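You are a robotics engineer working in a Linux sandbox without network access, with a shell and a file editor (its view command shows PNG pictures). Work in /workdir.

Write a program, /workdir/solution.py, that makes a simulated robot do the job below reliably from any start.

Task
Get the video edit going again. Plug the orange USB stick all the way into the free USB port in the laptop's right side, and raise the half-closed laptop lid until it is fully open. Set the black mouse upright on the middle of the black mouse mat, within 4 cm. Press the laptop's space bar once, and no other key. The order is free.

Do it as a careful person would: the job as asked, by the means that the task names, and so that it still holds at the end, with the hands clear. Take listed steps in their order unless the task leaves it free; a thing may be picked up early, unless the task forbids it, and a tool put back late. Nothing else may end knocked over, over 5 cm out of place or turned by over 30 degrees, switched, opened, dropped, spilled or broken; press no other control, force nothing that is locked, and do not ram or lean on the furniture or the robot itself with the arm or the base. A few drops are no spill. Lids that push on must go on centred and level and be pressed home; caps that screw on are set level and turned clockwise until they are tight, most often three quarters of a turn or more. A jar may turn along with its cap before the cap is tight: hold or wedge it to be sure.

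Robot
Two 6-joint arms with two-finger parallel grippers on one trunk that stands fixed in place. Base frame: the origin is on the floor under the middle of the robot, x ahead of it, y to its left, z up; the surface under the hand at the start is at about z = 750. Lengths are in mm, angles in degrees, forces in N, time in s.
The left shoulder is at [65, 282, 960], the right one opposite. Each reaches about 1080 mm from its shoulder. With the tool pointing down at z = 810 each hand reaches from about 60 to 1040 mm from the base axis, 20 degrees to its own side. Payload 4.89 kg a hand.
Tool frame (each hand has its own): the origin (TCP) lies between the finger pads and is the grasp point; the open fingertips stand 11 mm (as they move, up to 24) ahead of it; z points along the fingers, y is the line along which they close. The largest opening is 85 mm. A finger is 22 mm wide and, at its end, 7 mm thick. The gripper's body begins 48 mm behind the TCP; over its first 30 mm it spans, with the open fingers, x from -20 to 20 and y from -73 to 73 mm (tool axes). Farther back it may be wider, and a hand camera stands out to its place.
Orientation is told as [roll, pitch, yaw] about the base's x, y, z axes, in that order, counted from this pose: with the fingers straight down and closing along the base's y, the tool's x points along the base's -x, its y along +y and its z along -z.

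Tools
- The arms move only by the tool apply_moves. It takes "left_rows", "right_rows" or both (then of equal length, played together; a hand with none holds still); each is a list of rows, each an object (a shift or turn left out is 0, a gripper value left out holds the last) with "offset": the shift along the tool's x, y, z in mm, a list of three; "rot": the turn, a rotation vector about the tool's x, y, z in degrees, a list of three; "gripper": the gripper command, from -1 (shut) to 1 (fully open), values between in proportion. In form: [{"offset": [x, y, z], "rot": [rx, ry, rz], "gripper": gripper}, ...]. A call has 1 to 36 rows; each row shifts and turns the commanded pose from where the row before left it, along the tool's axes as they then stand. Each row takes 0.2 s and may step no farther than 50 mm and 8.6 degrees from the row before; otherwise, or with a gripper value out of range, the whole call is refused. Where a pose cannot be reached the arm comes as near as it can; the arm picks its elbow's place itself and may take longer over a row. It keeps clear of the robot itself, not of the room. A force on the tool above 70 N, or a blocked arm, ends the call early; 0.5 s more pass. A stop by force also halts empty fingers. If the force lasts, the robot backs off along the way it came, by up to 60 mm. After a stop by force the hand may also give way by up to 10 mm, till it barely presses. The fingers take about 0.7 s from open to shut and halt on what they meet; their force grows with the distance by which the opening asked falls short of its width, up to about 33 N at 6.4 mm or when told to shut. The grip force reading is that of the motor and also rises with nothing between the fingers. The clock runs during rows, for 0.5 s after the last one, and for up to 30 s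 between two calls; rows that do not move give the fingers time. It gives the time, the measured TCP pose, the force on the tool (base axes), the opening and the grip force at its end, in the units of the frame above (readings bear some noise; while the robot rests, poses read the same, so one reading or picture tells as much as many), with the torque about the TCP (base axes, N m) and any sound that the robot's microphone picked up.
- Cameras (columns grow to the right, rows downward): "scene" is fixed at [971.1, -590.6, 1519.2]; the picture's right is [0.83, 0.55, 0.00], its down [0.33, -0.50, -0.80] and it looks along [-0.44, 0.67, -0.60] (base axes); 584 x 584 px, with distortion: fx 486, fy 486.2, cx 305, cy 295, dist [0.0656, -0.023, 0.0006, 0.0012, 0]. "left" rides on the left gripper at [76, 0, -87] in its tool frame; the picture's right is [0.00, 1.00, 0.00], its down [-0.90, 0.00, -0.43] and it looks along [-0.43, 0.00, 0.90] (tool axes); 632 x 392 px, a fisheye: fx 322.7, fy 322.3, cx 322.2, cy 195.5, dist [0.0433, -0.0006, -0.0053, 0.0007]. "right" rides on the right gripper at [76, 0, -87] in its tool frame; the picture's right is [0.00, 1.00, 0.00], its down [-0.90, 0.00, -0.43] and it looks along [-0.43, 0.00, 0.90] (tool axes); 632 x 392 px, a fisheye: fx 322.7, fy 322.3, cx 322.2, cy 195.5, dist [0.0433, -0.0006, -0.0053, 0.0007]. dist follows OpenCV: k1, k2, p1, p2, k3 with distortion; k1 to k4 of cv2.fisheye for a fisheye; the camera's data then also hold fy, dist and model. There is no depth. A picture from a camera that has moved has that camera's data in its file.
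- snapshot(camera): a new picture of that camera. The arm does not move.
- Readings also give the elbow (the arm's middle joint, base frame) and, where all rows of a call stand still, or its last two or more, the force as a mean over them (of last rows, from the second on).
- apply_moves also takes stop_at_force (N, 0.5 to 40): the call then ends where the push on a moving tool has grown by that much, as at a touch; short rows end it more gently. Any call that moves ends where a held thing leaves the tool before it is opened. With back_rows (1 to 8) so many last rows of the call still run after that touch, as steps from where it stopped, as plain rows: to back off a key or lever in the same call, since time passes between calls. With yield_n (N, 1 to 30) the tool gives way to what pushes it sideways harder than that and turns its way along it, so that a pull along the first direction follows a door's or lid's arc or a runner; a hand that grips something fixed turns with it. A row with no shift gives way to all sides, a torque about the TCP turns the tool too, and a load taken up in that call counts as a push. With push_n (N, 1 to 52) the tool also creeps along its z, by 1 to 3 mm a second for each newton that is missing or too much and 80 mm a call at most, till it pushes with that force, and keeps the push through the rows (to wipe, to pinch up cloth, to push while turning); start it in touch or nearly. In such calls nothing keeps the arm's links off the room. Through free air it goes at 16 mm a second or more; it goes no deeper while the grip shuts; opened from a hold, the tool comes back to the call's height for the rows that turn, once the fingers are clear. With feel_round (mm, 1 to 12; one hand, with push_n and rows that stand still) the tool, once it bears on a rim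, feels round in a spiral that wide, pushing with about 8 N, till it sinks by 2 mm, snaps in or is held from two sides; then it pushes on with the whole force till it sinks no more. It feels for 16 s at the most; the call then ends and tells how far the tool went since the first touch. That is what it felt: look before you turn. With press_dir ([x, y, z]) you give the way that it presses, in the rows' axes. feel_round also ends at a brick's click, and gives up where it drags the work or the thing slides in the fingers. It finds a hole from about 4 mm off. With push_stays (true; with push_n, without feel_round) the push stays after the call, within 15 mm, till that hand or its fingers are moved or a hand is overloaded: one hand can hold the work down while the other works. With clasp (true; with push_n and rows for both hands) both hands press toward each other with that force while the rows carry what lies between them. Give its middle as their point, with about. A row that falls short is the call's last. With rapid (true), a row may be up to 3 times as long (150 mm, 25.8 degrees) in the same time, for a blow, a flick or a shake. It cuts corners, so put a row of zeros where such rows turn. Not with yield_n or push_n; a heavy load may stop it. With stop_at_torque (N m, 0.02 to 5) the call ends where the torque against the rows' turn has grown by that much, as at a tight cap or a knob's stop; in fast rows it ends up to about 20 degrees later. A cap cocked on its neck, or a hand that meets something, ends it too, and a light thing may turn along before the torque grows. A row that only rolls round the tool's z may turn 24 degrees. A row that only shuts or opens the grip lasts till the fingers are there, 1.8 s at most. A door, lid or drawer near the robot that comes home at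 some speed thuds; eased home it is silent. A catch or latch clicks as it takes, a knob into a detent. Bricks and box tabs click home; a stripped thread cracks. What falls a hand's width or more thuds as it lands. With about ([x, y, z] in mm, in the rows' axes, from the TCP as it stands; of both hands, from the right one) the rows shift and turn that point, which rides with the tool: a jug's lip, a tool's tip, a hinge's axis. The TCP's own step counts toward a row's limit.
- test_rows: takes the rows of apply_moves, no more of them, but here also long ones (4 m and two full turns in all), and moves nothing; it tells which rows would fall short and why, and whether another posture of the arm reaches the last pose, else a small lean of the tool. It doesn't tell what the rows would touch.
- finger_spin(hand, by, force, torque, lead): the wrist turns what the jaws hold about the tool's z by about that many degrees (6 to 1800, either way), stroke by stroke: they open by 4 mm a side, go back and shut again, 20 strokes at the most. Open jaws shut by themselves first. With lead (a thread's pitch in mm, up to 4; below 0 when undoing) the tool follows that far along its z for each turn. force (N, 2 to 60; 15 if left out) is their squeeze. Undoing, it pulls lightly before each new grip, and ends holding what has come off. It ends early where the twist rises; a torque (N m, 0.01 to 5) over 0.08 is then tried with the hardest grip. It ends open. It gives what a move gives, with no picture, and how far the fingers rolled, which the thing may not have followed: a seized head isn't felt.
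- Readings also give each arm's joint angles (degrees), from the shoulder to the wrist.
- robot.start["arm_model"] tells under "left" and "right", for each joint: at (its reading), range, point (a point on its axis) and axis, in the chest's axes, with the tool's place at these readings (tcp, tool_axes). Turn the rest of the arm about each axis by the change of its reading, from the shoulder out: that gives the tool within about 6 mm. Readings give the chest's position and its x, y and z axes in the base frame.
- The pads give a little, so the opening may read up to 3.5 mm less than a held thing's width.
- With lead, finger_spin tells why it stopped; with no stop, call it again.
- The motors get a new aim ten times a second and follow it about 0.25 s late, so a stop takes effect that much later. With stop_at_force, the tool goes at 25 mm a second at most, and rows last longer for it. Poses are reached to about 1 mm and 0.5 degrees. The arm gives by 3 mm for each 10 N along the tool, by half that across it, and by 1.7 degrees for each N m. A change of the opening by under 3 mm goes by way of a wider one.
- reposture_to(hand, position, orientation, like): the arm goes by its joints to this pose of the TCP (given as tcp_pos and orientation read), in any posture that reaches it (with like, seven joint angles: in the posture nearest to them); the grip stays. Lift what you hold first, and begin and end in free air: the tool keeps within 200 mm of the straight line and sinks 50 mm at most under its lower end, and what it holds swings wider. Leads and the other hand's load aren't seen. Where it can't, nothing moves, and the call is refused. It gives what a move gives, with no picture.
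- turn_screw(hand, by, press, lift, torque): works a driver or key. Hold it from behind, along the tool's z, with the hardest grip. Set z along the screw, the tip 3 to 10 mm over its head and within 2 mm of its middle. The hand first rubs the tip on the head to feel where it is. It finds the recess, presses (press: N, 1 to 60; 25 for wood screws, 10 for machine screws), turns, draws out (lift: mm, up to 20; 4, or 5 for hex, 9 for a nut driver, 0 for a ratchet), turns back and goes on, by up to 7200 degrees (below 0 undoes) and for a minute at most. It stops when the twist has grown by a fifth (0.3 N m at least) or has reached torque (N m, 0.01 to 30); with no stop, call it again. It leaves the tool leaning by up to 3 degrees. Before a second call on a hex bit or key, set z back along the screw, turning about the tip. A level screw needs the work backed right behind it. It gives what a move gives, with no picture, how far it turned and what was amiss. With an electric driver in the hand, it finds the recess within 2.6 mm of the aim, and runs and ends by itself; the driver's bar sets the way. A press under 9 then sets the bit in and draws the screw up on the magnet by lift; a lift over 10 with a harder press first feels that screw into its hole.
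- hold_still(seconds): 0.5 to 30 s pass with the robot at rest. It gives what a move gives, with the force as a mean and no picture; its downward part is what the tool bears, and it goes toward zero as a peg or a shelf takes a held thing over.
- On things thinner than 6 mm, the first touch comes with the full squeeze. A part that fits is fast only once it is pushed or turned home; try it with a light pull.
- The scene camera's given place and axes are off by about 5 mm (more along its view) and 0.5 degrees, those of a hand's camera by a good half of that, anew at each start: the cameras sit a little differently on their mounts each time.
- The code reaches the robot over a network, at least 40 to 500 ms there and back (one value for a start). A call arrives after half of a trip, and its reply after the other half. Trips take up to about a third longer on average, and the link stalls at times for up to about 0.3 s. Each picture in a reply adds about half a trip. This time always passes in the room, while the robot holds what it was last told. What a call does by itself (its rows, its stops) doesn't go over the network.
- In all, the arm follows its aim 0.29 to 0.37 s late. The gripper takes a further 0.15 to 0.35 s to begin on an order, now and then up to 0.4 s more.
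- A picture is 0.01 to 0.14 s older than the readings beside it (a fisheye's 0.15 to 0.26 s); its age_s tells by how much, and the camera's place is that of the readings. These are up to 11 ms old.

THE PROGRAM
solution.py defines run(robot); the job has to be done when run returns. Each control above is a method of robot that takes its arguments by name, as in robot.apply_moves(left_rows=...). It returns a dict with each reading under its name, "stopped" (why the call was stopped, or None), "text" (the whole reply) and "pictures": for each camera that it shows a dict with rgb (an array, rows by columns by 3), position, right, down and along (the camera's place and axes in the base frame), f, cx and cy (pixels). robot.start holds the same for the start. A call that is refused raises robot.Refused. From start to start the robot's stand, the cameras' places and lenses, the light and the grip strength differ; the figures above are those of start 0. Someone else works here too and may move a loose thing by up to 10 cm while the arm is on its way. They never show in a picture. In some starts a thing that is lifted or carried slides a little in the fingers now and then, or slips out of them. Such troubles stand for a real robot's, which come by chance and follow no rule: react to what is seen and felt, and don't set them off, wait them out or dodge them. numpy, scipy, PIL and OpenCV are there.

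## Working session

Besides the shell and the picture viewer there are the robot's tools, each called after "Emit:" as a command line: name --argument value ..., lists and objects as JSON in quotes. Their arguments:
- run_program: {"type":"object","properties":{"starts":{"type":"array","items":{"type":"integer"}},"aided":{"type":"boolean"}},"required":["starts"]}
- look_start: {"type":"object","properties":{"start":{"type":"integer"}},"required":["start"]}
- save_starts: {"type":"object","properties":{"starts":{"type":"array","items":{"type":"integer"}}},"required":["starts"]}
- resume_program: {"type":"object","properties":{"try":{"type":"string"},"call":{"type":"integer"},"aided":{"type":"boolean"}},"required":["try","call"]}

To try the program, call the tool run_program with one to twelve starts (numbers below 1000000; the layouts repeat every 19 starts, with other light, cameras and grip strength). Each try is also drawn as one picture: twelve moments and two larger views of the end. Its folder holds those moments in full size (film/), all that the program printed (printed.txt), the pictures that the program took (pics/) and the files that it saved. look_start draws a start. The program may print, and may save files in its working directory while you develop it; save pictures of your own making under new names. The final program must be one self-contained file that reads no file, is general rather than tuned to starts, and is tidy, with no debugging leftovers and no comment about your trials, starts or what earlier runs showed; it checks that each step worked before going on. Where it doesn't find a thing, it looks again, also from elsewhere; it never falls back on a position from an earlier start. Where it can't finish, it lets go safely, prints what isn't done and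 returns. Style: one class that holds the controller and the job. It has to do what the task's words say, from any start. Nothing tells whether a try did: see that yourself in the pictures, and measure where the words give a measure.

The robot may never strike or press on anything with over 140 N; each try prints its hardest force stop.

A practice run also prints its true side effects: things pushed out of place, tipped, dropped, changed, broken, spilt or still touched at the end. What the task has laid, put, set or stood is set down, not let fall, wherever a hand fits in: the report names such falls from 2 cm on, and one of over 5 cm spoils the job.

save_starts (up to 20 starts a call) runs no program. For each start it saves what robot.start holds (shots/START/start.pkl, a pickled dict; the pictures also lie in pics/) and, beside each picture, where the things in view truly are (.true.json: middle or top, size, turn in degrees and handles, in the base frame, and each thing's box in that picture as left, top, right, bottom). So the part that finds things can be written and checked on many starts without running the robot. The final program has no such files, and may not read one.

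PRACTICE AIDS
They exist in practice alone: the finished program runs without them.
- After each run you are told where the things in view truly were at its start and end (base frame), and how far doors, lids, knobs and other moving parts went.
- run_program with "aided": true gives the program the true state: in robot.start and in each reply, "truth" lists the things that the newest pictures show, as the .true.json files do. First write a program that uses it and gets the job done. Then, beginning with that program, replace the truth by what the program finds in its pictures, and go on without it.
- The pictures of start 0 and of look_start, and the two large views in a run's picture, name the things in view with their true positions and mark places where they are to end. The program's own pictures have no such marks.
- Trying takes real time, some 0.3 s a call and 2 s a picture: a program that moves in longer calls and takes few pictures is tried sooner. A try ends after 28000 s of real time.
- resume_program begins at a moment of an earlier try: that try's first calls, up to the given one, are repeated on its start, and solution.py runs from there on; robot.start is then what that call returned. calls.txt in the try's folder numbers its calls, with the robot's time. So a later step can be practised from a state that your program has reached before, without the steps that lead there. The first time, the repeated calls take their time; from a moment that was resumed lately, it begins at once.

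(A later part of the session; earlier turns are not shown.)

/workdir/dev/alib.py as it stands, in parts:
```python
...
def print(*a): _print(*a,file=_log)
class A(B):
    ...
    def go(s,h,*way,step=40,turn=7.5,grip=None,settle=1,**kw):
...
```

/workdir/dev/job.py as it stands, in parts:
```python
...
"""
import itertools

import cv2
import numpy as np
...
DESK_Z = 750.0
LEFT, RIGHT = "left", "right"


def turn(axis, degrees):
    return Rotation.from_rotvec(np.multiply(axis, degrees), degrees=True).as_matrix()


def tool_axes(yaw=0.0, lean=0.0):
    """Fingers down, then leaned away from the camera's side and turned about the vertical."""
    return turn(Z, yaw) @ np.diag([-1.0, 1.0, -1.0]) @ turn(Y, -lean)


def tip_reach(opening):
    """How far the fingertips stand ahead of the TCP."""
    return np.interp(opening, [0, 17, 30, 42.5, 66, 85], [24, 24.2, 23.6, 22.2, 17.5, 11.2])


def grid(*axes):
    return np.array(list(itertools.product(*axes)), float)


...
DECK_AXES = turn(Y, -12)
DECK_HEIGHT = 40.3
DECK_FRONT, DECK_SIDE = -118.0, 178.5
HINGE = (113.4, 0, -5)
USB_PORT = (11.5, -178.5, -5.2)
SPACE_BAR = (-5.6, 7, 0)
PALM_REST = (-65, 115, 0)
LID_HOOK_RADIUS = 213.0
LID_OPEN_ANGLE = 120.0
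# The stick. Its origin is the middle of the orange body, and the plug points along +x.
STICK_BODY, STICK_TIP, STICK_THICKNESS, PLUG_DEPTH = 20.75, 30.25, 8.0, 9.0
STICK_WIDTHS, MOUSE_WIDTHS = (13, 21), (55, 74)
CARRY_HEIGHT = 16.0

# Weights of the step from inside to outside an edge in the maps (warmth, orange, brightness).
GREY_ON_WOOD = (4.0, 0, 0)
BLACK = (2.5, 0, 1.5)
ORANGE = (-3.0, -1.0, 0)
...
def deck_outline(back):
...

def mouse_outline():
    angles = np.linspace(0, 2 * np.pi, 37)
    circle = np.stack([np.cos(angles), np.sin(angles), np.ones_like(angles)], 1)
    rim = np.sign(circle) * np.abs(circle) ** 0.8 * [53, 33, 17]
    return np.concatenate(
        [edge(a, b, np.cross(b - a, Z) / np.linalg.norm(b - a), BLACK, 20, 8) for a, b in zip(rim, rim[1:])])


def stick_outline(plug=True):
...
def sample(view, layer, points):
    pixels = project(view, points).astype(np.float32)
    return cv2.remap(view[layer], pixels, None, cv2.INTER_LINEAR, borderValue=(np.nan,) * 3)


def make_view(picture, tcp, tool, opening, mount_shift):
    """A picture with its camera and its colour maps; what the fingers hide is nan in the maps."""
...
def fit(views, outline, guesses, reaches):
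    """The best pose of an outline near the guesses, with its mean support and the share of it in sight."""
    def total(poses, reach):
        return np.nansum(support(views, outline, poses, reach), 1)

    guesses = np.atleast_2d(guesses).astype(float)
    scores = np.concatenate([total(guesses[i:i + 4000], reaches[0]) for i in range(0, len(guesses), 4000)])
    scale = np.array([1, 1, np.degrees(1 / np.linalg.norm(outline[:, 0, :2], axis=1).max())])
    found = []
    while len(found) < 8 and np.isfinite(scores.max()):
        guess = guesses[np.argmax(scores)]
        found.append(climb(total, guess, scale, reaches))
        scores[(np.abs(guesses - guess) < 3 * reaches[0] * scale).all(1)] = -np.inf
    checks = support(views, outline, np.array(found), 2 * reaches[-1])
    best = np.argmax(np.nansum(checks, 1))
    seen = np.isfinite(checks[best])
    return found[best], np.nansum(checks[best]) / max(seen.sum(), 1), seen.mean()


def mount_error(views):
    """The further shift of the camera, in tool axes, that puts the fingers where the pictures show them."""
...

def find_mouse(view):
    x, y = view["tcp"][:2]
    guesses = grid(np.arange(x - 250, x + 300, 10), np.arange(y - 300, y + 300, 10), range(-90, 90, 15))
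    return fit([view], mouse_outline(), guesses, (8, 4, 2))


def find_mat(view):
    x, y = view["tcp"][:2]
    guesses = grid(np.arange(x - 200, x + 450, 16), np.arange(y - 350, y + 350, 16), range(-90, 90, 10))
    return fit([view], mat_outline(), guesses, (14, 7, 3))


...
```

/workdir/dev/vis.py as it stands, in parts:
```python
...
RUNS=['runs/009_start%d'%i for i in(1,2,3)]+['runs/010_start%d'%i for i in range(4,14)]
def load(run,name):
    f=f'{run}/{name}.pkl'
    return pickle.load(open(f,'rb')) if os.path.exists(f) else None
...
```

```bash
cd /workdir; grep -c snap runs/010*/log.txt | tr '\n' ' '; python - <<'EOF'
s=open('dev/job.py').read()
s=s.replace('''def mouse_outline():''','''def mouse_outline(weight):''').replace("np.linalg.norm(b - a), BLACK, 20, 8)","np.linalg.norm(b - a), weight, 20, 8)")
s=s.replace("BLACK = (2.5, 0, 1.5)","BLACK_ON_MAT = (2.5, 0, 2.5)")
a=s.index("def find_mouse"); b=s.index("def find_mat")
s=s[:a]+'''def find_mouse(view, mat):
    """Against the wood the mouse shows by its colour, against the mat by its darkness."""
    x, y = view["tcp"][:2]
    on_desk = grid(np.arange(x - 250, x + 300, 10), np.arange(y - 300, y + 300, 10), range(-90, 90, 15))
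    on_mat = grid(range(-100, 101, 10), range(-140, 141, 10), range(-90, 90, 15)) @ turn(Z, mat[2]).T + mat
    fits = [fit([view], mouse_outline(GREY_ON_WOOD), on_desk, (8, 4, 2)),
            fit([view], mouse_outline(BLACK_ON_MAT), on_mat, (8, 4, 2))]
    return max(fits, key=lambda found: found.quality * found.share)


'''+s[b:]
s=s.replace('''    return found[best], np.nansum(checks[best]) / max(seen.sum(), 1), seen.mean()''','''    return SimpleNamespace(pose=found[best], quality=np.nansum(checks[best]) / max(seen.sum(), 1), share=seen.mean())''')
s=s.replace("import itertools\n","import itertools\nfrom types import SimpleNamespace\n")
s=s.replace('''STICK_BODY, STICK_TIP, STICK_THICKNESS, PLUG_DEPTH = 20.75, 30.25, 8.0, 9.0
STICK_WIDTHS, MOUSE_WIDTHS = (13, 21), (55, 74)
CARRY_HEIGHT = 16.0
''','''STICK_BODY, STICK_TIP, STICK_THICKNESS = 20.75, 30.25, 8.0
STICK_OPENING = 34.0
STICK_WIDTHS, MOUSE_WIDTHS = (13, 21), (55, 74)
MOUSE_GRIP_HEIGHT = 23.0
CARRY_HEIGHT = 16.0

# Where each hand looks from in turn when it searches: TCP position and lean.
LOOKOUTS = {LEFT: [((560, 220, 1050), 25), ((470, 120, 1100), 20), ((470, 380, 1100), 20)],
            RIGHT: [((490, -140, 1090), 0), ((400, -220, 1030), -10), ((640, -80, 1010), 0), ((560, -20, 960), 0)]}
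''')
s+='''

def find_plug_root(view):
    """Where along the tool's x the held stick's orange body seems to end in its plug; None if it doesn't show."""
    xs = np.arange(-34, -6, 0.1)
    top = grid(xs, range(-4, 5), [tip_reach(17) - STICK_THICKNESS + 0.5]).reshape(len(xs), -1, 3)
    red, green, _ = sample(view, "rgb", view["tcp"] + top @ view["tool"].T).mean(1).T + 5
    warmth = np.log(red / green)
    rise = warmth[20:] - warmth[:-20]
    return xs[10 + np.argmax(rise)] if rise.max() > 0.1 else None


class Job:
    def __init__(self, robot):
        self.robot = robot
        self.state = dict(robot.start)
        self.aim = {hand: self.measured_axes(hand) for hand in (LEFT, RIGHT)}
        self.mount = {}
        self.sounds = []
        self.holding = False
        self.regripped = False
        self.laptop = None

    # Controller

    def position(self, hand):
        return np.array(self.state[f"{hand}_tcp_pos"], float)

    def measured_axes(self, hand):
        return Rotation.from_euler("xyz", self.state[f"{hand}_orientation"], degrees=True).as_matrix() @ tool_axes()

    def opening(self, hand):
        return self.state[f"{hand}_gripper_width"]

    def yaw(self, hand):
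        """The tool's turn about the vertical, counted so that it has no jump within the wrist's range."""
        joints, across = self.state[f"{hand}_joint angles"], self.aim[hand][:, 1]
        rough = joints[0] - joints[-1]
        return rough + wrap(np.degrees(np.arctan2(-across[0], across[1])) - rough)

    def play(self, hand, rows, **options):
        """Runs rows and tells whether a touch ended them. Any stop that wasn't asked for is an error."""
        for first in range(0, len(rows), 36):
            reply = self.robot.apply_moves(**{f"{hand}_rows": rows[first:first + 36]}, **options)
            self.state.update(reply)
            for line in reply["text"].splitlines():
                if line.startswith("heard:"):
                    self.sounds += line[len("heard:"):].replace(",", " ").split()
            if reply["stopped"] or options.keys() & {"push_n", "back_rows"}:
                self.aim[hand] = self.measured_axes(hand)
            if reply["stopped"]:
                require(options, f"the {hand} hand was stopped: {reply['stopped']}")
                return True
        return False

    def move(self, hand, *poses, step=40.0, opening=None, **options):
        """Goes straight through poses (position, axes); tells whether a touch ended the move."""
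        position, axes, rows = self.position(hand), self.aim[hand], []
        for target, target_axes in poses:
            spin = Rotation.from_matrix(axes.T @ target_axes).as_rotvec(degrees=True)
            count = max(1, int(np.ceil(max(np.linalg.norm(target - position) / step, np.linalg.norm(spin) / 7.5))))
            for _ in range(count):
                rows.append({"offset": (axes.T @ (target - position) / count).tolist(), "rot": (spin / count).tolist()})
                axes = axes @ turn(spin, 1 / count)
            position = np.array(target, float)
        if opening is not None:
            rows[0]["gripper"] = opening / 42.5 - 1
        self.aim[hand] = poses[-1][1]
        return self.play(hand, rows if options else rows + [{}], **options)

    def shift(self, hand, offset, **options):
        return self.move(hand, (self.position(hand) + offset, self.aim[hand]), **options)

    def settle(self, hand, target, axes, tolerance=0.5):
        for _ in range(4):
            self.move(hand, (target, axes))
            if np.linalg.norm(self.position(hand) - target) < tolerance:
                break

    def swing(self, hand, target, yaw=0.0, lean=0.0, opening=None):
        """Goes to a pose by way of the greater of the two heights, turning the wrist within its range."""
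        start, first_yaw = self.position(hand), self.yaw(hand)
        height = max(start[2], min(target[2], DESK_Z + 130))
        over, above = np.append(start[:2], height), np.append(target[:2], max(target[2], min(height, DESK_Z + 130)))
        poses = [(over, self.aim[hand])] if height > start[2] + 1 else []
        poses += [(over + (above - over) * part, tool_axes(first_yaw + (yaw - first_yaw) * part, lean))
                  for part in (1 / 3, 2 / 3, 1)]
        if above[2] > target[2]:
            poses.append((target, tool_axes(yaw, lean)))
        self.move(hand, *poses, opening=opening)

    def grip(self, hand, opening):
        self.play(hand, [{"gripper": opening / 42.5 - 1}])

    def take_hold(self, widths, name):
        self.grip(RIGHT, 0)
        self.holding = True
        self.check_hold(widths, name)

    def check_hold(self, widths, name):
        require(widths[0] < self.opening(RIGHT) < widths[1], f"the {name} is not between the fingers")

    def set_down(self):
        """Lowers what the right hand holds till it rests, and lets go."""
        width = self.opening(RIGHT)
        if width > 5:
            self.move(RIGHT, (self.position(RIGHT), tool_axes(self.yaw(RIGHT))))
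            gap = self.position(RIGHT)[2] - tip_reach(width) - DESK_Z
            self.shift(RIGHT, -(gap + 4) * Z, step=2.5, stop_at_force=3)
        self.grip(RIGHT, min(85, max(width + 20, STICK_OPENING)))
        self.holding = False

    def withdraw(self, hand):
        """Lets go safely and takes the hand up from its work."""
        if hand == RIGHT and self.holding:
            self.set_down()
        position, axes = self.position(hand), self.aim[hand]
        if position[2] < DESK_Z + 300:
            self.move(hand, (position - 50 * axes[:, 2], axes), (position - 50 * axes[:, 2] + 60 * Z, axes))

    # Seeing

    def look(self, hand):
        reply = self.robot.snapshot(camera=hand)
        self.state.update(reply)
        return make_view(reply["pictures"][hand], self.position(hand), self.measured_axes(hand), self.opening(hand),
                         self.mount.get(hand, np.zeros(3)))

    def calibrate(self, hand):
        """Measures once how the hand's camera sits on its mount, from the open fingers seen against the desk."""
        if hand not in self.mount:
            views = []
            for x, y in ((470, 280), (490, 220)) if hand == LEFT else ((470, -60), (490, -100)):
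                self.swing(hand, np.array([x, y, DESK_Z + 250]), lean=-25, opening=85)
                views.append(self.look(hand))
            self.mount[hand] = mount_error(views)

    def search(self, hand, find, name, quality):
        """Looks from one lookout after another till the thing is found; gives its pose."""
        self.calibrate(hand)
        for position, lean in LOOKOUTS[hand]:
            self.swing(hand, np.array(position, float), lean=lean, opening=85)
            found = find(self.look(hand))
            if found.quality > quality and found.share > 0.75:
                return found.pose
        raise RuntimeError(f"the {name} is not in sight")

    def close_in(self, find, name, pose, heights, opening, period):
        """Hovers high, then low over a thing till two looks agree, and follows it if it is moved meanwhile.

        The tool's yaw is the thing's heading, give or take whole periods. Gives the thing's pose."""
        high, low = heights
        height = high
        for _ in range(8):
            self.swing(RIGHT, np.append(pose[:2], DESK_Z + height), self.grip_yaw(pose, period), opening=opening)
            found = find(self.look(RIGHT))
            if found.quality < 0.55 or found.share < 0.6:
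                require(height == low, f"the {name} is no longer in sight")
                height = high
                continue
            steady = np.hypot(*(found.pose - pose)[:2]) < 8 and abs(wrap(found.pose[2] - pose[2], period)) < 10
            pose = found.pose
            if steady and height == low:
                return pose
            height = low if steady else high
        raise RuntimeError(f"the {name} does not keep still")

    def grip_yaw(self, pose, period):
        """The yaw nearest to a thing's heading that the right wrist reaches there."""
        arm_yaw = self.arm_yaw(pose[:2])
        return arm_yaw + np.clip(wrap(pose[2] - arm_yaw, period), -WRIST_RANGE, WRIST_RANGE)

    def arm_yaw(self, place):
        """The right arm's first joint angle with the tool pointing down over a place."""
        reach = place - RIGHT_SHOULDER
        return np.degrees(np.arctan2(reach[1], reach[0]) + np.arcsin(WRIST_OFFSET / np.linalg.norm(reach)))

    # The laptop

    def deck_axes(self):
        return turn(Z, self.laptop[2]) @ DECK_AXES

    def on_deck(self, point):
        return np.append(self.laptop[:2], DESK_Z + DECK_HEIGHT) + self.deck_axes() @ point

    def measure_laptop(self):
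        """Fits the open laptop's deck from right above it, after a new search if it isn't where it was."""
        for _ in range(2):
            if self.laptop is None:
                self.laptop = self.search(LEFT, find_laptop, "laptop", 0.55)
            views = []
            for spot in ((-25, 0, 160), (-35, -100, 125)):
                self.swing(LEFT, self.on_deck(spot), self.laptop[2], opening=85)
                views.append(self.look(LEFT))
            nearby = self.laptop + grid(range(-18, 19, 6), range(-18, 19, 6), (-3, 0, 3))
            found = fit(views, deck_outline(20), nearby, (4, 2, 1))
            self.laptop = found.pose if found.quality > 0.6 else None
            if self.laptop is not None:
                return
        raise RuntimeError("the laptop's deck is not in sight")

    def open_lid(self):
        """Lifts the lid from below with a fingertip, along its arc, till the hinge's stop is felt."""
        self.laptop = self.search(LEFT, find_laptop, "laptop", 0.55)
        views = [self.look(LEFT)]
        self.swing(LEFT, self.on_deck((-170, 0, 180)), self.laptop[2], lean=30)
        found = fit(views + [self.look(LEFT)], deck_outline(-20), self.laptop, (8, 4, 2, 1.2))
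        require(found.quality > 0.5, "the laptop is no longer where it was")
        self.laptop = found.pose

        hinge, level = self.on_deck(HINGE), turn(Z, self.laptop[2])
        axes = tool_axes(self.laptop[2], 60)
        fingertip = axes @ [-11, 0, tip_reach(0)]

        def on_arc(angle):
            return hinge + level @ turn(Y, angle) @ (-LID_HOOK_RADIUS * X) - fingertip, axes

        def reached():
            x, _, z = level.T @ (self.position(LEFT) + fingertip - hinge)
            return np.degrees(np.arctan2(z, -x))

        self.move(LEFT, (hinge + level @ [-306, 0, 61], axes), opening=0)
        self.move(LEFT, on_arc(10))
        self.move(LEFT, *map(on_arc, range(14, 115, 4)), step=20)
        for _ in range(3):
            touched = self.move(LEFT, *map(on_arc, np.arange(reached() + 0.5, 130, 0.5)), stop_at_force=2.5)
            if not touched or reached() > LID_OPEN_ANGLE:
                break
        require(touched and reached() > LID_OPEN_ANGLE, "the lid's stop was not felt")
        self.shift(LEFT, level @ [-50, 0, 30])

    def hold_laptop(self):
        """Holds the laptop down by its palm rest; gives how much higher the deck is than it was thought."""
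        up, axes = self.deck_axes()[:, 2], self.deck_axes() @ tool_axes()
        rest = self.on_deck(PALM_REST) + tip_reach(0) * up
        self.move(LEFT, (rest + 60 * up, axes), opening=0)
        self.move(LEFT, (rest + 9 * up, axes), step=20)
        require(self.shift(LEFT, -16 * up, step=1, stop_at_force=3), "the palm rest was not felt")
        rise = (self.position(LEFT) - rest) @ up
        self.play(LEFT, [{}] * 3, push_n=15, push_stays=True)
        return rise

    def press_space(self):
        """One brisk tap with a single fingertip corner, which lets the key cross its switching point cleanly."""
        self.measure_laptop()
        up, axes = self.deck_axes()[:, 2], self.deck_axes() @ turn(X, 20) @ tool_axes(25, 28)
        corner = min(grid((-11, 11), (-7, 7), [tip_reach(0)]) @ axes.T, key=lambda point: point @ up)
        key = self.on_deck(SPACE_BAR) - corner
        self.move(LEFT, (key + 50 * up, axes), opening=0)
        self.move(LEFT, (key + 20 * up, axes))
        require(self.opening(LEFT) < 3, "the fingers did not shut")
        self.settle(LEFT, key + 6 * up, axes, tolerance=1.0)
        self.sounds.clear()
        down = -axes.T @ up
        rows = [{"offset": (5 * down).tolist()}] * 5 + [{"offset": (-20 * down).tolist()}]
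        self.play(LEFT, rows, stop_at_force=3, back_rows=1)
        clicks = self.sounds.count("click")
        require(clicks, "the space bar did not click")
        if clicks > 1:
            print(f"Not done as asked: the space bar clicked {clicks} times.")

    # The stick

    def pick_stick(self):
        """Grips the stick with the fingertips down on the desk; gives where the plug's root is in the tool."""
        stick = self.search(RIGHT, find_stick, "stick", 0.5)
        stick = self.close_in(find_stick, "stick", stick, (100, 38), STICK_OPENING, 360)
        place = np.append(stick[:2], DESK_Z + tip_reach(STICK_OPENING))
        self.settle(RIGHT, place + 12 * Z, tool_axes(self.grip_yaw(stick, 360)), tolerance=1.5)
        require(self.shift(RIGHT, -18 * Z, step=1.5, stop_at_force=3), "the desk was not felt")
        require(self.position(RIGHT)[2] < place[2] + 5, "the fingers came down on something")
        self.take_hold(STICK_WIDTHS, "stick")
        root = find_plug_root(self.look(RIGHT))
        require(root is not None and abs(root + STICK_BODY) < 6, "the stick lies badly in the fingers")
        return root

    def plug_stick(self):
        self.measure_laptop()
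        rise = self.hold_laptop()
        root = self.pick_stick()
        axes, inward = self.deck_axes() @ tool_axes(90), self.deck_axes()[:, 1]
        tip = np.array([root - (STICK_TIP - STICK_BODY), 0, tip_reach(17) - STICK_THICKNESS / 2])
        mouth = self.on_deck(np.add(USB_PORT, rise * Z)) - axes @ tip

        self.shift(RIGHT, CARRY_HEIGHT * Z)
        self.check_hold(STICK_WIDTHS, "stick")
        if np.linalg.norm(mouth - self.position(RIGHT)) > 130:
            abreast = self.on_deck((DECK_FRONT - 10, -DECK_SIDE - 90, 0))
            self.carry(abreast[:2], self.laptop[2] + 90)
        elif abs(self.yaw(RIGHT) - self.laptop[2] - 90) > 20:
            self.carry((mouth - 40 * inward)[:2], self.laptop[2] + 90)
        self.move(RIGHT, (mouth - 22 * inward, axes))
        try:
            slide = self.measure_slide(root)
            if slide and not self.regripped:
                self.regripped = True
                raise RuntimeError("the stick slid in the fingers")
            self.insert(mouth - slide * axes[:, 2], axes, inward)
        except RuntimeError:
            self.shift(RIGHT, -25 * inward, step=5)
            self.move(RIGHT, (mouth - 55 * inward, axes))
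            raise
        self.release_stick(root)

    def carry(self, place, yaw):
        """Moves what the right hand holds to a place, keeping it just over the desk."""
        start, first_yaw = self.position(RIGHT), self.yaw(RIGHT)
        way = np.append(place - start[:2], 0)
        self.move(RIGHT, *[(start + way * part, tool_axes(first_yaw + (yaw - first_yaw) * part))
                           for part in (1 / 3, 2 / 3, 1)], step=30)

    def measure_slide(self, root):
        """How far the stick has sunk in the fingers since it was gripped."""
        self.check_hold(STICK_WIDTHS, "stick")
        now = find_plug_root(self.look(RIGHT))
        require(now is not None and now - root < 6, "the stick hangs loosely in the fingers")
        return now - root if now - root > 1.5 else 0.0

    def insert(self, mouth, axes, inward):
        """Pushes the plug in, feeling round for the port if it meets the rim, till it snaps home."""
        def push(force):
            self.play(RIGHT, [{"offset": [-1.2, 0, 0]}] * 18, stop_at_force=force)
            self.check_hold(STICK_WIDTHS, "stick")

        self.sounds.clear()
        for round_, radius in enumerate((3, 5)):
            self.settle(RIGHT, mouth - 6 * inward, axes)
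            push(14)
            if "snap" not in self.sounds and (round_ or (self.position(RIGHT) - mouth) @ inward < 3):
                self.play(RIGHT, [{}] * 3, push_n=10, press_dir=[-1, 0, 0], feel_round=radius)
                self.check_hold(STICK_WIDTHS, "stick")
            push(20)
            if "snap" in self.sounds:
                return
            self.shift(RIGHT, -12 * inward, step=3)
        raise RuntimeError("the plug did not snap into the port")

    def release_stick(self, root):
        """Lets go of the seated stick and checks that it stays there."""
        axes = self.aim[RIGHT]
        body = self.position(RIGHT) + axes @ [root + STICK_BODY, 0, tip_reach(17) - STICK_THICKNESS / 2]
        self.grip(RIGHT, STICK_OPENING)
        self.holding = False
        self.shift(RIGHT, -50 * axes[:, 2], step=20)
        outline = stick_outline(plug=False)
        outline[:, 0, 2] += body[2] - STICK_THICKNESS / 2 - DESK_Z
        found = fit([self.look(RIGHT)], outline, [*body[:2], self.laptop[2] + 90], (3, 2, 1))
        require(found.quality > 0.4 and np.hypot(*(found.pose - body)[:2]) < 5, "the stick did not stay in the port")

    # The mouse

    def set_mouse(self):
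        mat = self.search(RIGHT, find_mat, "mouse mat", 0.6)

        def find(view):
            return find_mouse(view, mat)

        mouse = self.search(RIGHT, find, "mouse", 0.6)
        mouse = self.close_in(find, "mouse", mouse, (150, 65), 85, 180)
        place = np.append(mouse[:2], DESK_Z + MOUSE_GRIP_HEIGHT)
        self.settle(RIGHT, place + 40 * Z, tool_axes(self.grip_yaw(mouse, 180)), tolerance=2.0)
        require(not self.move(RIGHT, (place, self.aim[RIGHT]), step=5, stop_at_force=5),
                "the fingers came down on something")
        self.take_hold(MOUSE_WIDTHS, "mouse")
        self.shift(RIGHT, CARRY_HEIGHT * Z)
        self.check_hold(MOUSE_WIDTHS, "mouse")
        self.carry(mat[:2], self.yaw(RIGHT))
        self.check_hold(MOUSE_WIDTHS, "mouse")
        self.set_down()

        self.swing(RIGHT, np.append(mat[:2] - [30, 0], DESK_Z + 190), opening=85)
        view = self.look(RIGHT)
        mat = find_mat(view).pose
        found = find(view)
        require(found.quality > 0.5 and np.hypot(*(found.pose - mat)[:2]) < 25, "the mouse is not on the mat's middle")

    # The whole job

    def attempt(self, step, hands, tries):
        """Runs a step till it works, taking the hands up after each go; tells whether it worked."""
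        for _ in range(tries):
            try:
                step()
                done = True
            except (RuntimeError, self.robot.Refused) as trouble:
                print(f"{step.__name__}: {trouble}")
                done = False
            for hand in hands:
                try:
                    self.withdraw(hand)
                except (RuntimeError, self.robot.Refused) as trouble:
                    print(f"withdrawing the {hand} hand: {trouble}")
            if done:
                return True
        return False

    def run(self):
        lid_open = self.attempt(self.open_lid, [LEFT], 3)
        done = {
            "open the lid": lid_open,
            "plug in the stick": lid_open and self.attempt(self.plug_stick, [RIGHT, LEFT], 6),
            "set the mouse on its mat": self.attempt(self.set_mouse, [RIGHT], 5),
            "press the space bar": lid_open and self.attempt(self.press_space, [LEFT], 2),
        }
        missing = [name for name, worked in done.items() if not worked]
        print(f"Not done: {', '.join(missing)}." if missing else "All four steps are done.")


def run(robot):
    Job(robot).run()
'''
s=s.replace('''def grid(*axes):''','''def wrap(angle, period=360):
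    return (angle + period / 2) % period - period / 2


def require(condition, trouble):
    if not condition:
        raise RuntimeError(trouble)


def grid(*axes):''')
open('dev/job.py','w').write(s)
EOF
cat > dev/t.py <<'EOF'
from vis import *
from scipy.optimize import least_squares
D=[]
for r in RUNS[3:8]:
  for n in('R0','S00','M00','Z','T0'):
    d=load(r,n); D.append([*d['st']['right_tcp_pos'][:2],d['st']['right_joint angles'][0]])
D=np.array(D)
def f(p):
    v=D[:,:2]-p[:2]; return np.degrees(np.arctan2(v[:,1],v[:,0])+np.arcsin(p[2]/np.linalg.norm(v,axis=1)))-D[:,2]
s=least_squares(f,[65,-282,0]); print(s.x,abs(s.fun).max(),f(np.array([65,-282,0])))
EOF
python dev/t.py
```

```text
runs/010_start10/log.txt:1 runs/010_start11/log.txt:1 runs/010_start12/log.txt:1 runs/010_start13/log.txt:1 runs/010_start4/log.txt:0 runs/010_start5/log.txt:1 runs/010_start6/log.txt:1 runs/010_start7/log.txt:1 runs/010_start8/log.txt:1 runs/010_start9/log.txt:1 [  61.92 -406.33 -122.1 ] 0.3090259886011655 [ 0.39  0.71 -0.48 -0.01  0.72  0.41  1.11  0.49  0.25  1.1   0.31  0.97  0.03  0.24  0.98  0.39  0.68 -0.07  0.07  0.7   0.34  1.12  0.34  0.19  1.14]
```

```bash
cd /workdir; python - <<'EOF'
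s=open('dev/job.py').read()
a=s.index("        arm_yaw = self.arm_yaw"); b=s.index("    # The laptop\n\n    def deck_axes")
s=s[:a]+'''        x, y = pose[:2] - RIGHT_SHOULDER
        arm_yaw = np.degrees(np.arctan2(y, x))
        return arm_yaw + np.clip(wrap(pose[2] - arm_yaw, period), -WRIST_RANGE, WRIST_RANGE)

'''+s[b:]
s=s.replace('LEFT, RIGHT = "left", "right"\n','LEFT, RIGHT = "left", "right"\nRIGHT_SHOULDER = np.array([65.0, -282.0])\nWRIST_RANGE = 171.0\n')
open('dev/job.py','w').write(s)
EOF
cat > dev/logger.py <<'EOF'


# ---- development logging only ----
import pickle
np.set_printoptions(suppress=True, precision=1, linewidth=200)
_log = open('log.txt', 'w', buffering=1)
def L(*a): print(*a, file=_log)
_fit = fit
_T = {}
def fit(views, outline, guesses, reaches):
    f = _fit(views, outline, guesses, reaches); L('    fit n=%d' % len(outline), f.pose, 'q %.2f s %.2f' % (f.quality, f.share)); return f
class Dev(Job):
    n = 0
    def look(self, hand):
        v = super().look(hand); Dev.n += 1
        pickle.dump(dict(pic=self.state['pictures'][hand], mount=self.mount.get(hand), st={k: x for k, x in self.state.items() if k not in ('pictures', 'arm_model')}), open('v%02d.pkl' % Dev.n, 'wb'))
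        for t in self.state.get('truth') or []: _T[t['name']] = t
        L('  look', Dev.n, hand, self.state['clock'], self.position(hand), *['%s %s %s/%s' % (t['name'][:9], t.get('centre') or t.get('top'), t.get('yaw'), t.get('tilt')) for t in self.state.get('truth') or [] if t['name'] in ('usb stick', 'computer mouse', 'laptop', 'right usb port')])
        return v
    def play(self, hand, rows, **o):
        n = len(self.sounds)
        try: return super().play(hand, rows, **o)
        finally:
            if o or self.state['stopped'] or len(self.sounds) != n:
                L('  play', hand, self.state['clock'], o, self.position(hand), self.state[hand + '_orientation'], 'w', self.opening(hand), self.sounds[n:], (self.state['stopped'] or '')[:110], [l[:140] for l in self.state['text'].split('\n') if 'felt' in l or 'short' in l])
def _wrap(name):
    f = getattr(Job, name)
    def g(self, *a, **k):
        try: r = f(self, *a, **k)
        except Exception as e: L(name, 'FAILED', self.state['clock'], e); raise
        L(name, '->', r if name != 'calibrate' else self.mount, self.laptop if 'lap' in name or 'lid' in name else '', 't', self.state['clock']); return r
    g.__name__ = name; setattr(Dev, name, g)
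for _n in 'open_lid measure_laptop hold_laptop pick_stick measure_slide insert release_stick set_mouse press_space close_in'.split(): _wrap(_n)
def run(robot):
    j = Dev(robot); j.run(); L('mount', j.mount)
EOF
cat dev/job.py dev/logger.py > solution.py; python -c "import ast;ast.parse(open('solution.py').read())"
```

```text
(no output)
```

Emit:
run_program --starts '[3,5]' --aided true

```text
start 3: the program ran to its end; ended at 166 s after 83 calls; force stops 0; side effects: none; picture: runs/026_start3/film.png
truly, at the start (base frame, mm): usb stick middle [587.0, -50.0, 754.0], turned 90.0 degrees; laptop lid middle [827.0, 250.0, 850.0], turned to 30.0 degrees (shut 0.0, open 108.0); computer mouse middle [485.0, -200.0, 761.0], turned -90.0 degrees; mouse mat top [751.0, -99.0, 753.0], turned -99.0 degrees
truly, at the end (base frame, mm): usb stick middle [827.0, 55.0, 788.0], turned 0.0 degrees; laptop lid middle [992.0, 250.0, 893.0], turned to 135.0 degrees (shut 0.0, open 108.0); computer mouse middle [751.0, -99.0, 764.0], turned -90.0 degrees; mouse mat top [751.0, -99.0, 753.0], turned -99.0 degrees; space bar middle [809.0, 257.0, 788.0], slid to -0.0 (shut 0.0, open 1.0); letter m key middle [828.0, 227.0, 792.0], slid to -0.0 (shut 0.0, open 1.0); second alt key middle [809.0, 194.0, 788.0], slid to -0.0 (shut 0.0, open 1.0); letter n key middle [828.0, 245.0, 792.0], slid to -0.0 (shut 0.0, open 1.0); comma key middle [828.0, 208.0, 792.0], slid to -0.0 (shut 0.0, open 1.0); touchpad middle [750.0, 250.0, 776.0], slid to -0.0 (shut 0.0, open 1.0); letter b key middle [828.0, 264.0, 792.0], slid to -0.0 (shut 0.0, open 1.0); full stop key middle [828.0, 190.0, 792.0], slid to -0.0 (shut 0.0, open 1.0); letter j key middle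 [846.0, 236.0, 796.0], slid to -0.0 (shut 0.0, open 1.0); second control key middle [809.0, 176.0, 788.0], slid to -0.0 (shut 0.0, open 1.0); laptop middle [816.0, 250.0, 781.0], turned -90.0 degrees; letter k key middle [846.0, 217.0, 796.0], slid to -0.0 (shut 0.0, open 1.0)
truly, parts that move: laptop lid turns from 0 (shut) to 108 (open) degrees: 30 at the start, 30 to 135 on the way, 135 at the end; touchpad slides from 0 (shut) to 1 (open) mm: -0 at the start, -0 to -0 on the way, -0 at the end; right arrow key slides from 0 (shut) to 1 (open) mm: -0 at the start, -0 to -0 on the way, -0 at the end; end key slides from 0 (shut) to 1 (open) mm: -0 at the start, -0 to -0 on the way, -0 at the end; second shift key slides from 0 (shut) to 1 (open) mm: -0 at the start, -0 to -0 on the way, -0 at the end; space bar slides from 0 (shut) to 1 (open) mm: -0 at the start, -0 to -0 on the way, -0 at the end; second alt key slides from 0 (shut) to 1 (open) mm: -0 at the start, -0 to -0 on the way, -0 at the end; second control key slides from 0 (shut) to 1 (open) mm: -0 at the start, -0 to -0 on the way, -0 at the end
All four steps are done.

start 5: the program ran to its end; ended at 156 s after 83 calls; force stops 0; side effects: none; picture: runs/026_start5/film.png
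truly, at the start (base frame, mm): usb stick middle [537.0, -50.0, 754.0], turned 90.0 degrees; laptop lid middle [777.0, 250.0, 850.0], turned to 30.0 degrees (shut 0.0, open 108.0); computer mouse middle [435.0, -200.0, 761.0], turned -90.0 degrees; mouse mat top [701.0, -99.0, 753.0], turned -99.0 degrees
truly, at the end (base frame, mm): usb stick middle [776.0, 56.0, 788.0], turned 0.0 degrees; laptop lid middle [942.0, 251.0, 893.0], turned to 135.0 degrees (shut 0.0, open 108.0); computer mouse middle [701.0, -101.0, 764.0], turned -90.0 degrees; mouse mat top [701.0, -99.0, 753.0], turned -99.0 degrees; space bar middle [759.0, 259.0, 788.0], slid to -0.0 (shut 0.0, open 1.0); letter m key middle [778.0, 228.0, 792.0], slid to -0.0 (shut 0.0, open 1.0); letter n key middle [778.0, 247.0, 792.0], slid to -0.0 (shut 0.0, open 1.0); second alt key middle [759.0, 196.0, 788.0], slid to -0.0 (shut 0.0, open 1.0); comma key middle [777.0, 210.0, 792.0], slid to -0.0 (shut 0.0, open 1.0); touchpad middle [700.0, 252.0, 776.0], slid to -0.0 (shut 0.0, open 1.0); letter b key middle [778.0, 265.0, 792.0], slid to -0.0 (shut 0.0, open 1.0); laptop middle [766.0, 252.0, 781.0], turned -90.0 degrees; full stop key middle [777.0, 191.0, 792.0], slid to -0.0 (shut 0.0, open 1.0); letter j key middle [796.0, 237.0, 796.0], slid to -0.0 (shut 0.0, open 1.0); letter k key middle [796.0, 219.0, 796.0], slid to -0.0 (shut 0.0, open 1.0); second control key middle [759.0, 177.0, 788.0], slid to -0.0 (shut 0.0, open 1.0)
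truly, parts that move: laptop lid turns from 0 (shut) to 108 (open) degrees: 30 at the start, 30 to 135 on the way, 135 at the end; touchpad slides from 0 (shut) to 1 (open) mm: -0 at the start, -0 to -0 on the way, -0 at the end; control key slides from 0 (shut) to 1 (open) mm: -0 at the start, -0 to -0 on the way, -0 at the end; space bar slides from 0 (shut) to 1 (open) mm: -0 at the start, -0 to -0 on the way, -0 at the end; second alt key slides from 0 (shut) to 1 (open) mm: -0 at the start, -0 to -0 on the way, -0 at the end; second control key slides from 0 (shut) to 1 (open) mm: -0 at the start, -0 to -0 on the way, -0 at the end; alt key slides from 0 (shut) to 1 (open) mm: -0 at the start, -0 to -0 on the way, -0 at the end; letter n key slides from 0 (shut) to 1 (open) mm: -0 at the start, -0 to -0 on the way, -0 at the end
All four steps are done.
```

```bash
cd /workdir; cut -c1-230 runs/026_start5/log.txt
```

```text
  look 1 left 2.9 [ 470.1  283.4 1002.8] usb stick [537.0, -50.0, 754.0] 90.0/90 computer  [435.0, -200.0, 761.0] -90.0/0 laptop [766.0, 250.0, 781.0] -90.0/12 usb stick [656.0, 570.0, 754.0] -55.0/90
  look 2 left 4.5 [490.1 220.2 996.2] usb stick [537.0, -50.0, 754.0] 90.0/90 computer  [435.0, -200.0, 761.0] -90.0/0 laptop [766.0, 250.0, 781.0] -90.0/12
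  look 3 left 8.8 [ 559.3  216.9 1052.9] usb stick [537.0, -50.0, 754.0] 90.0/90 computer  [435.0, -200.0, 761.0] -90.0/0 laptop [766.0, 250.0, 781.0] -90.0/12
    fit n=69 [765.8 250.1   1.1] q 0.78 s 1.00
  look 4 left 8.8 [ 559.3  216.9 1052.9] usb stick [537.0, -50.0, 754.0] 90.0/90 computer  [435.0, -200.0, 761.0] -90.0/0 laptop [766.0, 250.0, 781.0] -90.0/12
  look 5 left 13.6 [563.1 246.  931.1] usb stick [537.0, -50.0, 754.0] 90.0/90 computer  [435.0, -200.0, 761.0] -90.0/0 laptop [766.0, 250.0, 781.0] -90.0/12
    fit n=69 [764.2 248.4  -1. ] q 0.77 s 1.00
  play left 28.1 {'stop_at_force': 2.5} [969.4 242.3 985.7] [-0.3, -59.9, -0.9] w 0.0 [] stopped in row 23 (left hand): the force on the tool changed by as much as was asked; the commanded pose now l []
open_lid -> None [764.2 248.4  -1. ] t 29.4
  look 6 left 34.3 [706.2 249.4 941.6] usb stick [537.0, -50.0, 754.0] 90.0/90 computer  [435.0, -200.0, 761.0] -90.0/0 laptop [766.0, 250.0, 781.0] -90.0/12
  look 7 left 35.9 [702.5 149.2 907.3] usb stick [537.0, -50.0, 754.0] 90.0/90 computer  [435.0, -200.0, 761.0] -90.0/0
    fit n=83 [763.  249.8  -0.2] q 0.76 s 1.00
measure_laptop -> None [763.  249.8  -0.2] t 35.9
  play left 42.9 {'stop_at_force': 3} [698.3 366.9 801.2] [0.1, -11.9, -0.2] w 0.0 [] stopped in row 11 (left hand): the force on the tool changed by as much as was asked; the commanded pose now l []
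  play left 44.2 {'push_n': 15, 'push_stays': True} [698.4 366.9 801.1] [0.1, -11.9, -0.2] w 0.0 []  []
hold_laptop -> 0.21444650434207582 [763.  249.8  -0.2] t 44.2
  look 8 right 47.1 [ 468.9  -60.  1001.5] usb stick [537.0, -50.0, 754.0] 90.0/90 computer  [435.0, -200.0, 761.0] -90.0/0
  look 9 right 48.6 [ 491.  -100.3  999.3] usb stick [537.0, -50.0, 754.0] 90.0/90 computer  [435.0, -200.0, 761.0] -90.0/0
  look 10 right 52.5 [ 490.9 -138.6 1088.8] usb stick [537.0, -50.0, 754.0] 90.0/90 computer  [435.0, -200.0, 761.0] -90.0/0
    fit n=40 [539.9 -51.  178.2] q 0.65 s 1.00
  look 11 right 59.4 [539.8 -53.8 849.3] usb stick [537.0, -50.0, 754.0] 90.0/90 computer  [435.0, -200.0, 761.0] -90.0/0
    fit n=40 [541.2 -49.2 179.3] q 0.86 s 1.00
  look 12 right 62.2 [538.  -48.2 788.7] usb stick [537.0, -50.0, 754.0] 90.0/90 computer  [435.0, -200.0, 761.0] -90.0/0
    fit n=40 [541.6 -48.8 180. ] q 0.86 s 1.00
close_in -> [541.6 -48.8 180. ]  t 62.2
  play right 68.0 {'stop_at_force': 3} [544.  -49.  773.2] [0.2, 0.0, 179.7] w 33.8 [] stopped in row 10 (right hand): the force on the tool changed by as much as was asked; the commanded pose now  []
  look 13 right 69.3 [543.7 -48.9 774.2] usb stick [537.0, -49.0, 754.0] 90.0/90 computer  [435.0, -200.0, 761.0] -90.0/0
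pick_stick -> -22.69999999999984  t 69.3
  look 14 right 75.3 [769.8  19.5 808.1] usb stick [774.0, 27.0, 788.0] 0.0/90 right usb [776.0, 76.0, 787.0] 0.0/90 computer  [435.0, -200.0, 761.0] -90.0/0
measure_slide -> 0.0 [763.  249.8  -0.2] t 75.3
  play right 82.8 {'stop_at_force': 14} [769.4  39.1 807. ] [-11.9, 0.0, 90.0] w 16.7 [] stopped in row 13 (right hand): the force on the tool changed by as much as was asked; the commanded pose now  []
  play right 97.7 {'push_n': 10, 'press_dir': [-1, 0, 0], 'feel_round': 3} [770.2  46.3 808.3] [-10.8, 2.1, 89.1] w 16.7 [] stopped in row 3 (right hand): it sank and bears again, or is held from two sides; the commanded pose is n
  play right 100.6 {'stop_at_force': 20} [772.4  50.4 808.6] [-10.9, 2.4, 88.9] w 17.3 ['snap'] stopped in row 11 (right hand): the force on the tool changed by as much as was asked; the commanded pose now  []
insert -> None  t 100.6
  look 15 right 103.3 [762.8  53.3 855.9] usb stick [776.0, 56.0, 788.0] 0.0/88 computer  [435.0, -200.0, 761.0] -90.0/0
    fit n=30 [777.   52.4  88.1] q 0.59 s 1.00
release_stick -> None  t 103.3
  look 16 right 110.2 [ 490.5 -138.7 1087.6] usb stick [776.0, 56.0, 788.0] 0.0/88 computer  [435.0, -200.0, 761.0] -90.0/0
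    fit n=54 [696.5 -99.7  -8.6] q 0.95 s 0.93
  look 17 right 113.0 [ 488.3 -140.8 1089.9] usb stick [776.0, 56.0, 788.0] 0.0/88 computer  [435.0, -200.0, 761.0] -90.0/0
    fit n=36 [ 431.9 -199.2   -0. ] q 0.88 s 1.00
    fit n=36 [ 738.8 -194.4 -100.7] q 0.42 s 1.00
  look 18 right 116.4 [ 434.5 -198.5  899.1] usb stick [776.0, 56.0, 788.0] 0.0/88 computer  [435.0, -200.0, 761.0] -90.0/0
    fit n=36 [ 430.5 -200.1   -1.7] q 0.89 s 1.00
    fit n=36 [ 622.8 -200.3   -1.1] q 0.34 s 1.00
  look 19 right 119.8 [ 427.6 -198.9  814.7] usb stick [776.0, 56.0, 788.0] 0.0/88 computer  [435.0, -200.0, 761.0] -90.0/0
    fit n=36 [ 431.2 -200.5   -0.9] q 0.85 s 1.00
    fit n=36 [ 602.4 -181.6   76.8] q 0.58 s 0.44
close_in -> [ 431.2 -200.5   -0.9]  t 119.8
  play right 124.8 {'stop_at_force': 5} [ 431.6 -202.   772.9] [0.2, -0.1, -1.2] w 84.8 []  []
  play right 134.4 {'stop_at_force': 3} [ 697.8 -101.8  777. ] [0.2, 0.0, -1.2] w 65.0 [] stopped in row 8 (right hand): the force on the tool changed by as much as was asked; the commanded pose now l []
  look 20 right 138.0 [666.3 -96.2 940. ] usb stick [776.0, 56.0, 788.0] 0.0/88 computer  [701.0, -101.0, 764.0] -90.0/0
    fit n=54 [698.5 -99.4  -8.8] q 0.92 s 0.93
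    fit n=36 [978.7  10.2  39.8] q 0.58 s 1.00
    fit n=36 [ 696.6 -105.7   -3.1] q 0.68 s 1.00
set_mouse -> None  t 138.0
  look 21 left 144.5 [706.2 250.1 940.6] usb stick [776.0, 56.0, 788.0] 0.0/88 computer  [701.0, -101.0, 764.0] -90.0/0 laptop [766.0, 252.0, 781.0] -90.0/12
  look 22 left 146.1 [702.2 151.9 906.1] usb stick [776.0, 56.0, 788.0] 0.0/88 computer  [701.0, -101.0, 764.0] -90.0/0
    fit n=83 [763.8 251.4  -0.6] q 0.76 s 1.00
measure_laptop -> None [763.8 251.4  -0.6] t 146.1
  play left 154.7 {'stop_at_force': 3, 'back_rows': 1} [744.3 255.5 830.1] [18.0, -46.1, 15.5] w 0.2 ['click']  []
press_space -> None  t 154.7
mount {'left': array([-0.3,  2.9, -2.7]), 'right': array([ 2.3, -1.7,  0.6])}
```

View /workdir/runs/026_start5/film.png

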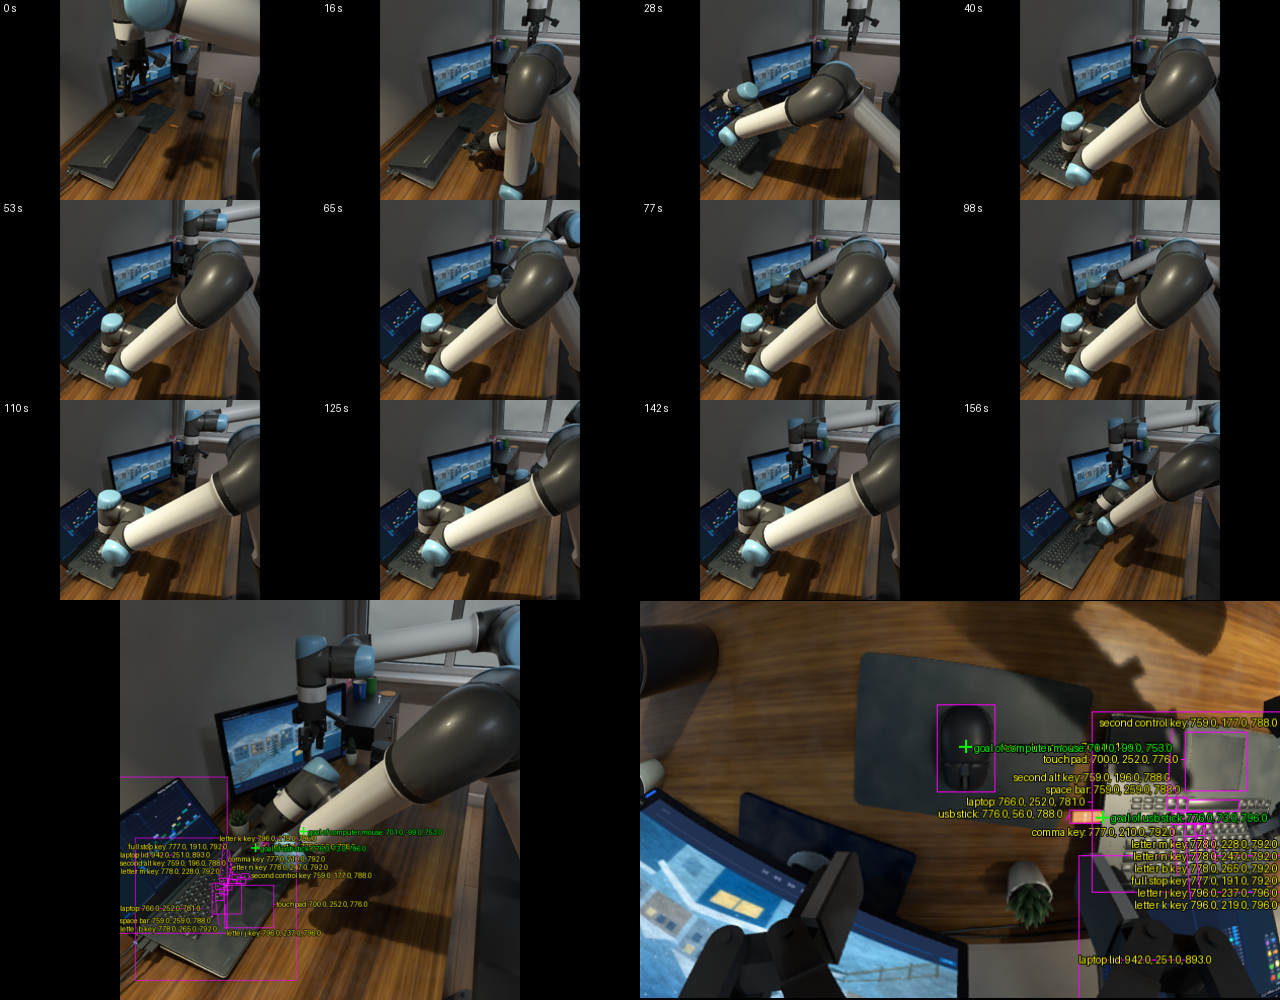

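```bash
cd /workdir; python - <<'EOF'
s=open('dev/job.py').read()
a=s.index("def find_mouse"); b=s.index("def find_mat")
s=s[:a]+'''def find_mouse_on_mat(view, mat):
    guesses = grid(range(-100, 101, 10), range(-140, 141, 10), range(-90, 90, 15)) @ turn(Z, mat[2]).T + mat
    return fit([view], mouse_outline(BLACK_ON_MAT), guesses, (8, 4, 2))


def find_mouse(view, mat):
    """Against the wood the mouse shows by its colour, against the mat by its darkness."""
    x, y = view["tcp"][:2]
    guesses = grid(np.arange(x - 250, x + 250, 10), np.arange(y - 250, y + 250, 10), range(-90, 90, 15))
    found = fit([view], mouse_outline(GREY_ON_WOOD), guesses, (8, 4, 2))
    return found if found.quality > 0.72 else find_mouse_on_mat(view, mat)


'''+s[b:]
s=s.replace('''        mat = find_mat(view).pose
        found = find(view)
''','''        mat = find_mat(view).pose
        found = find_mouse_on_mat(view, mat)
''')
s=s.replace('''        mouse = self.search(RIGHT, find, "mouse", 0.6)''','''        mouse = self.search(RIGHT, find, "mouse", 0.55)''')
s=s.replace('''        if hand == RIGHT and self.holding:
            self.set_down()
''','''        if hand == RIGHT and self.holding:
            self.play(RIGHT, [{}] * 3)
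            self.set_down()
''')
s=s.replace('''    def search(self, hand, find, name, quality):
        """Looks from one lookout after another till the thing is found; gives its pose."""
        self.calibrate(hand)
        for position, lean in LOOKOUTS[hand]:
''','''    def search(self, hand, find, name, quality, near=None):
        """Looks from one lookout after another till the thing is found; gives its pose."""
        self.calibrate(hand)
        first = [] if near is None else [((near[0] - 30, near[1], DESK_Z + 190), 0)]
        for position, lean in first + LOOKOUTS[hand]:
''')
s=s.replace('''        stick = self.search(RIGHT, find_stick, "stick", 0.5)
''','''        stick = self.search(RIGHT, find_stick, "stick", 0.52, near=self.let_go_at)
''')
s=s.replace('''        self.grip(RIGHT, min(85, max(width + 20, STICK_OPENING)))
        self.holding = False
''','''        self.grip(RIGHT, min(85, max(width + 20, STICK_OPENING)))
        self.holding, self.let_go_at = False, self.position(RIGHT)
''')
s=s.replace('''        self.holding = False
        self.regripped''','''        self.holding = False
        self.let_go_at = None
        self.regripped''')
s=s.replace('''        missing = [name''','''        self.attempt(self.park, [], 1)
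        missing = [name''')
s=s.replace('''    def attempt(self, step''','''    def park(self):
        for hand, side in ((LEFT, 1), (RIGHT, -1)):
            self.swing(hand, np.array([500, side * 200, DESK_Z + 350]))

    def attempt(self, step''')
open('dev/job.py','w').write(s)
EOF
cat dev/job.py dev/logger.py > solution.py
```

```text
(no output)
```

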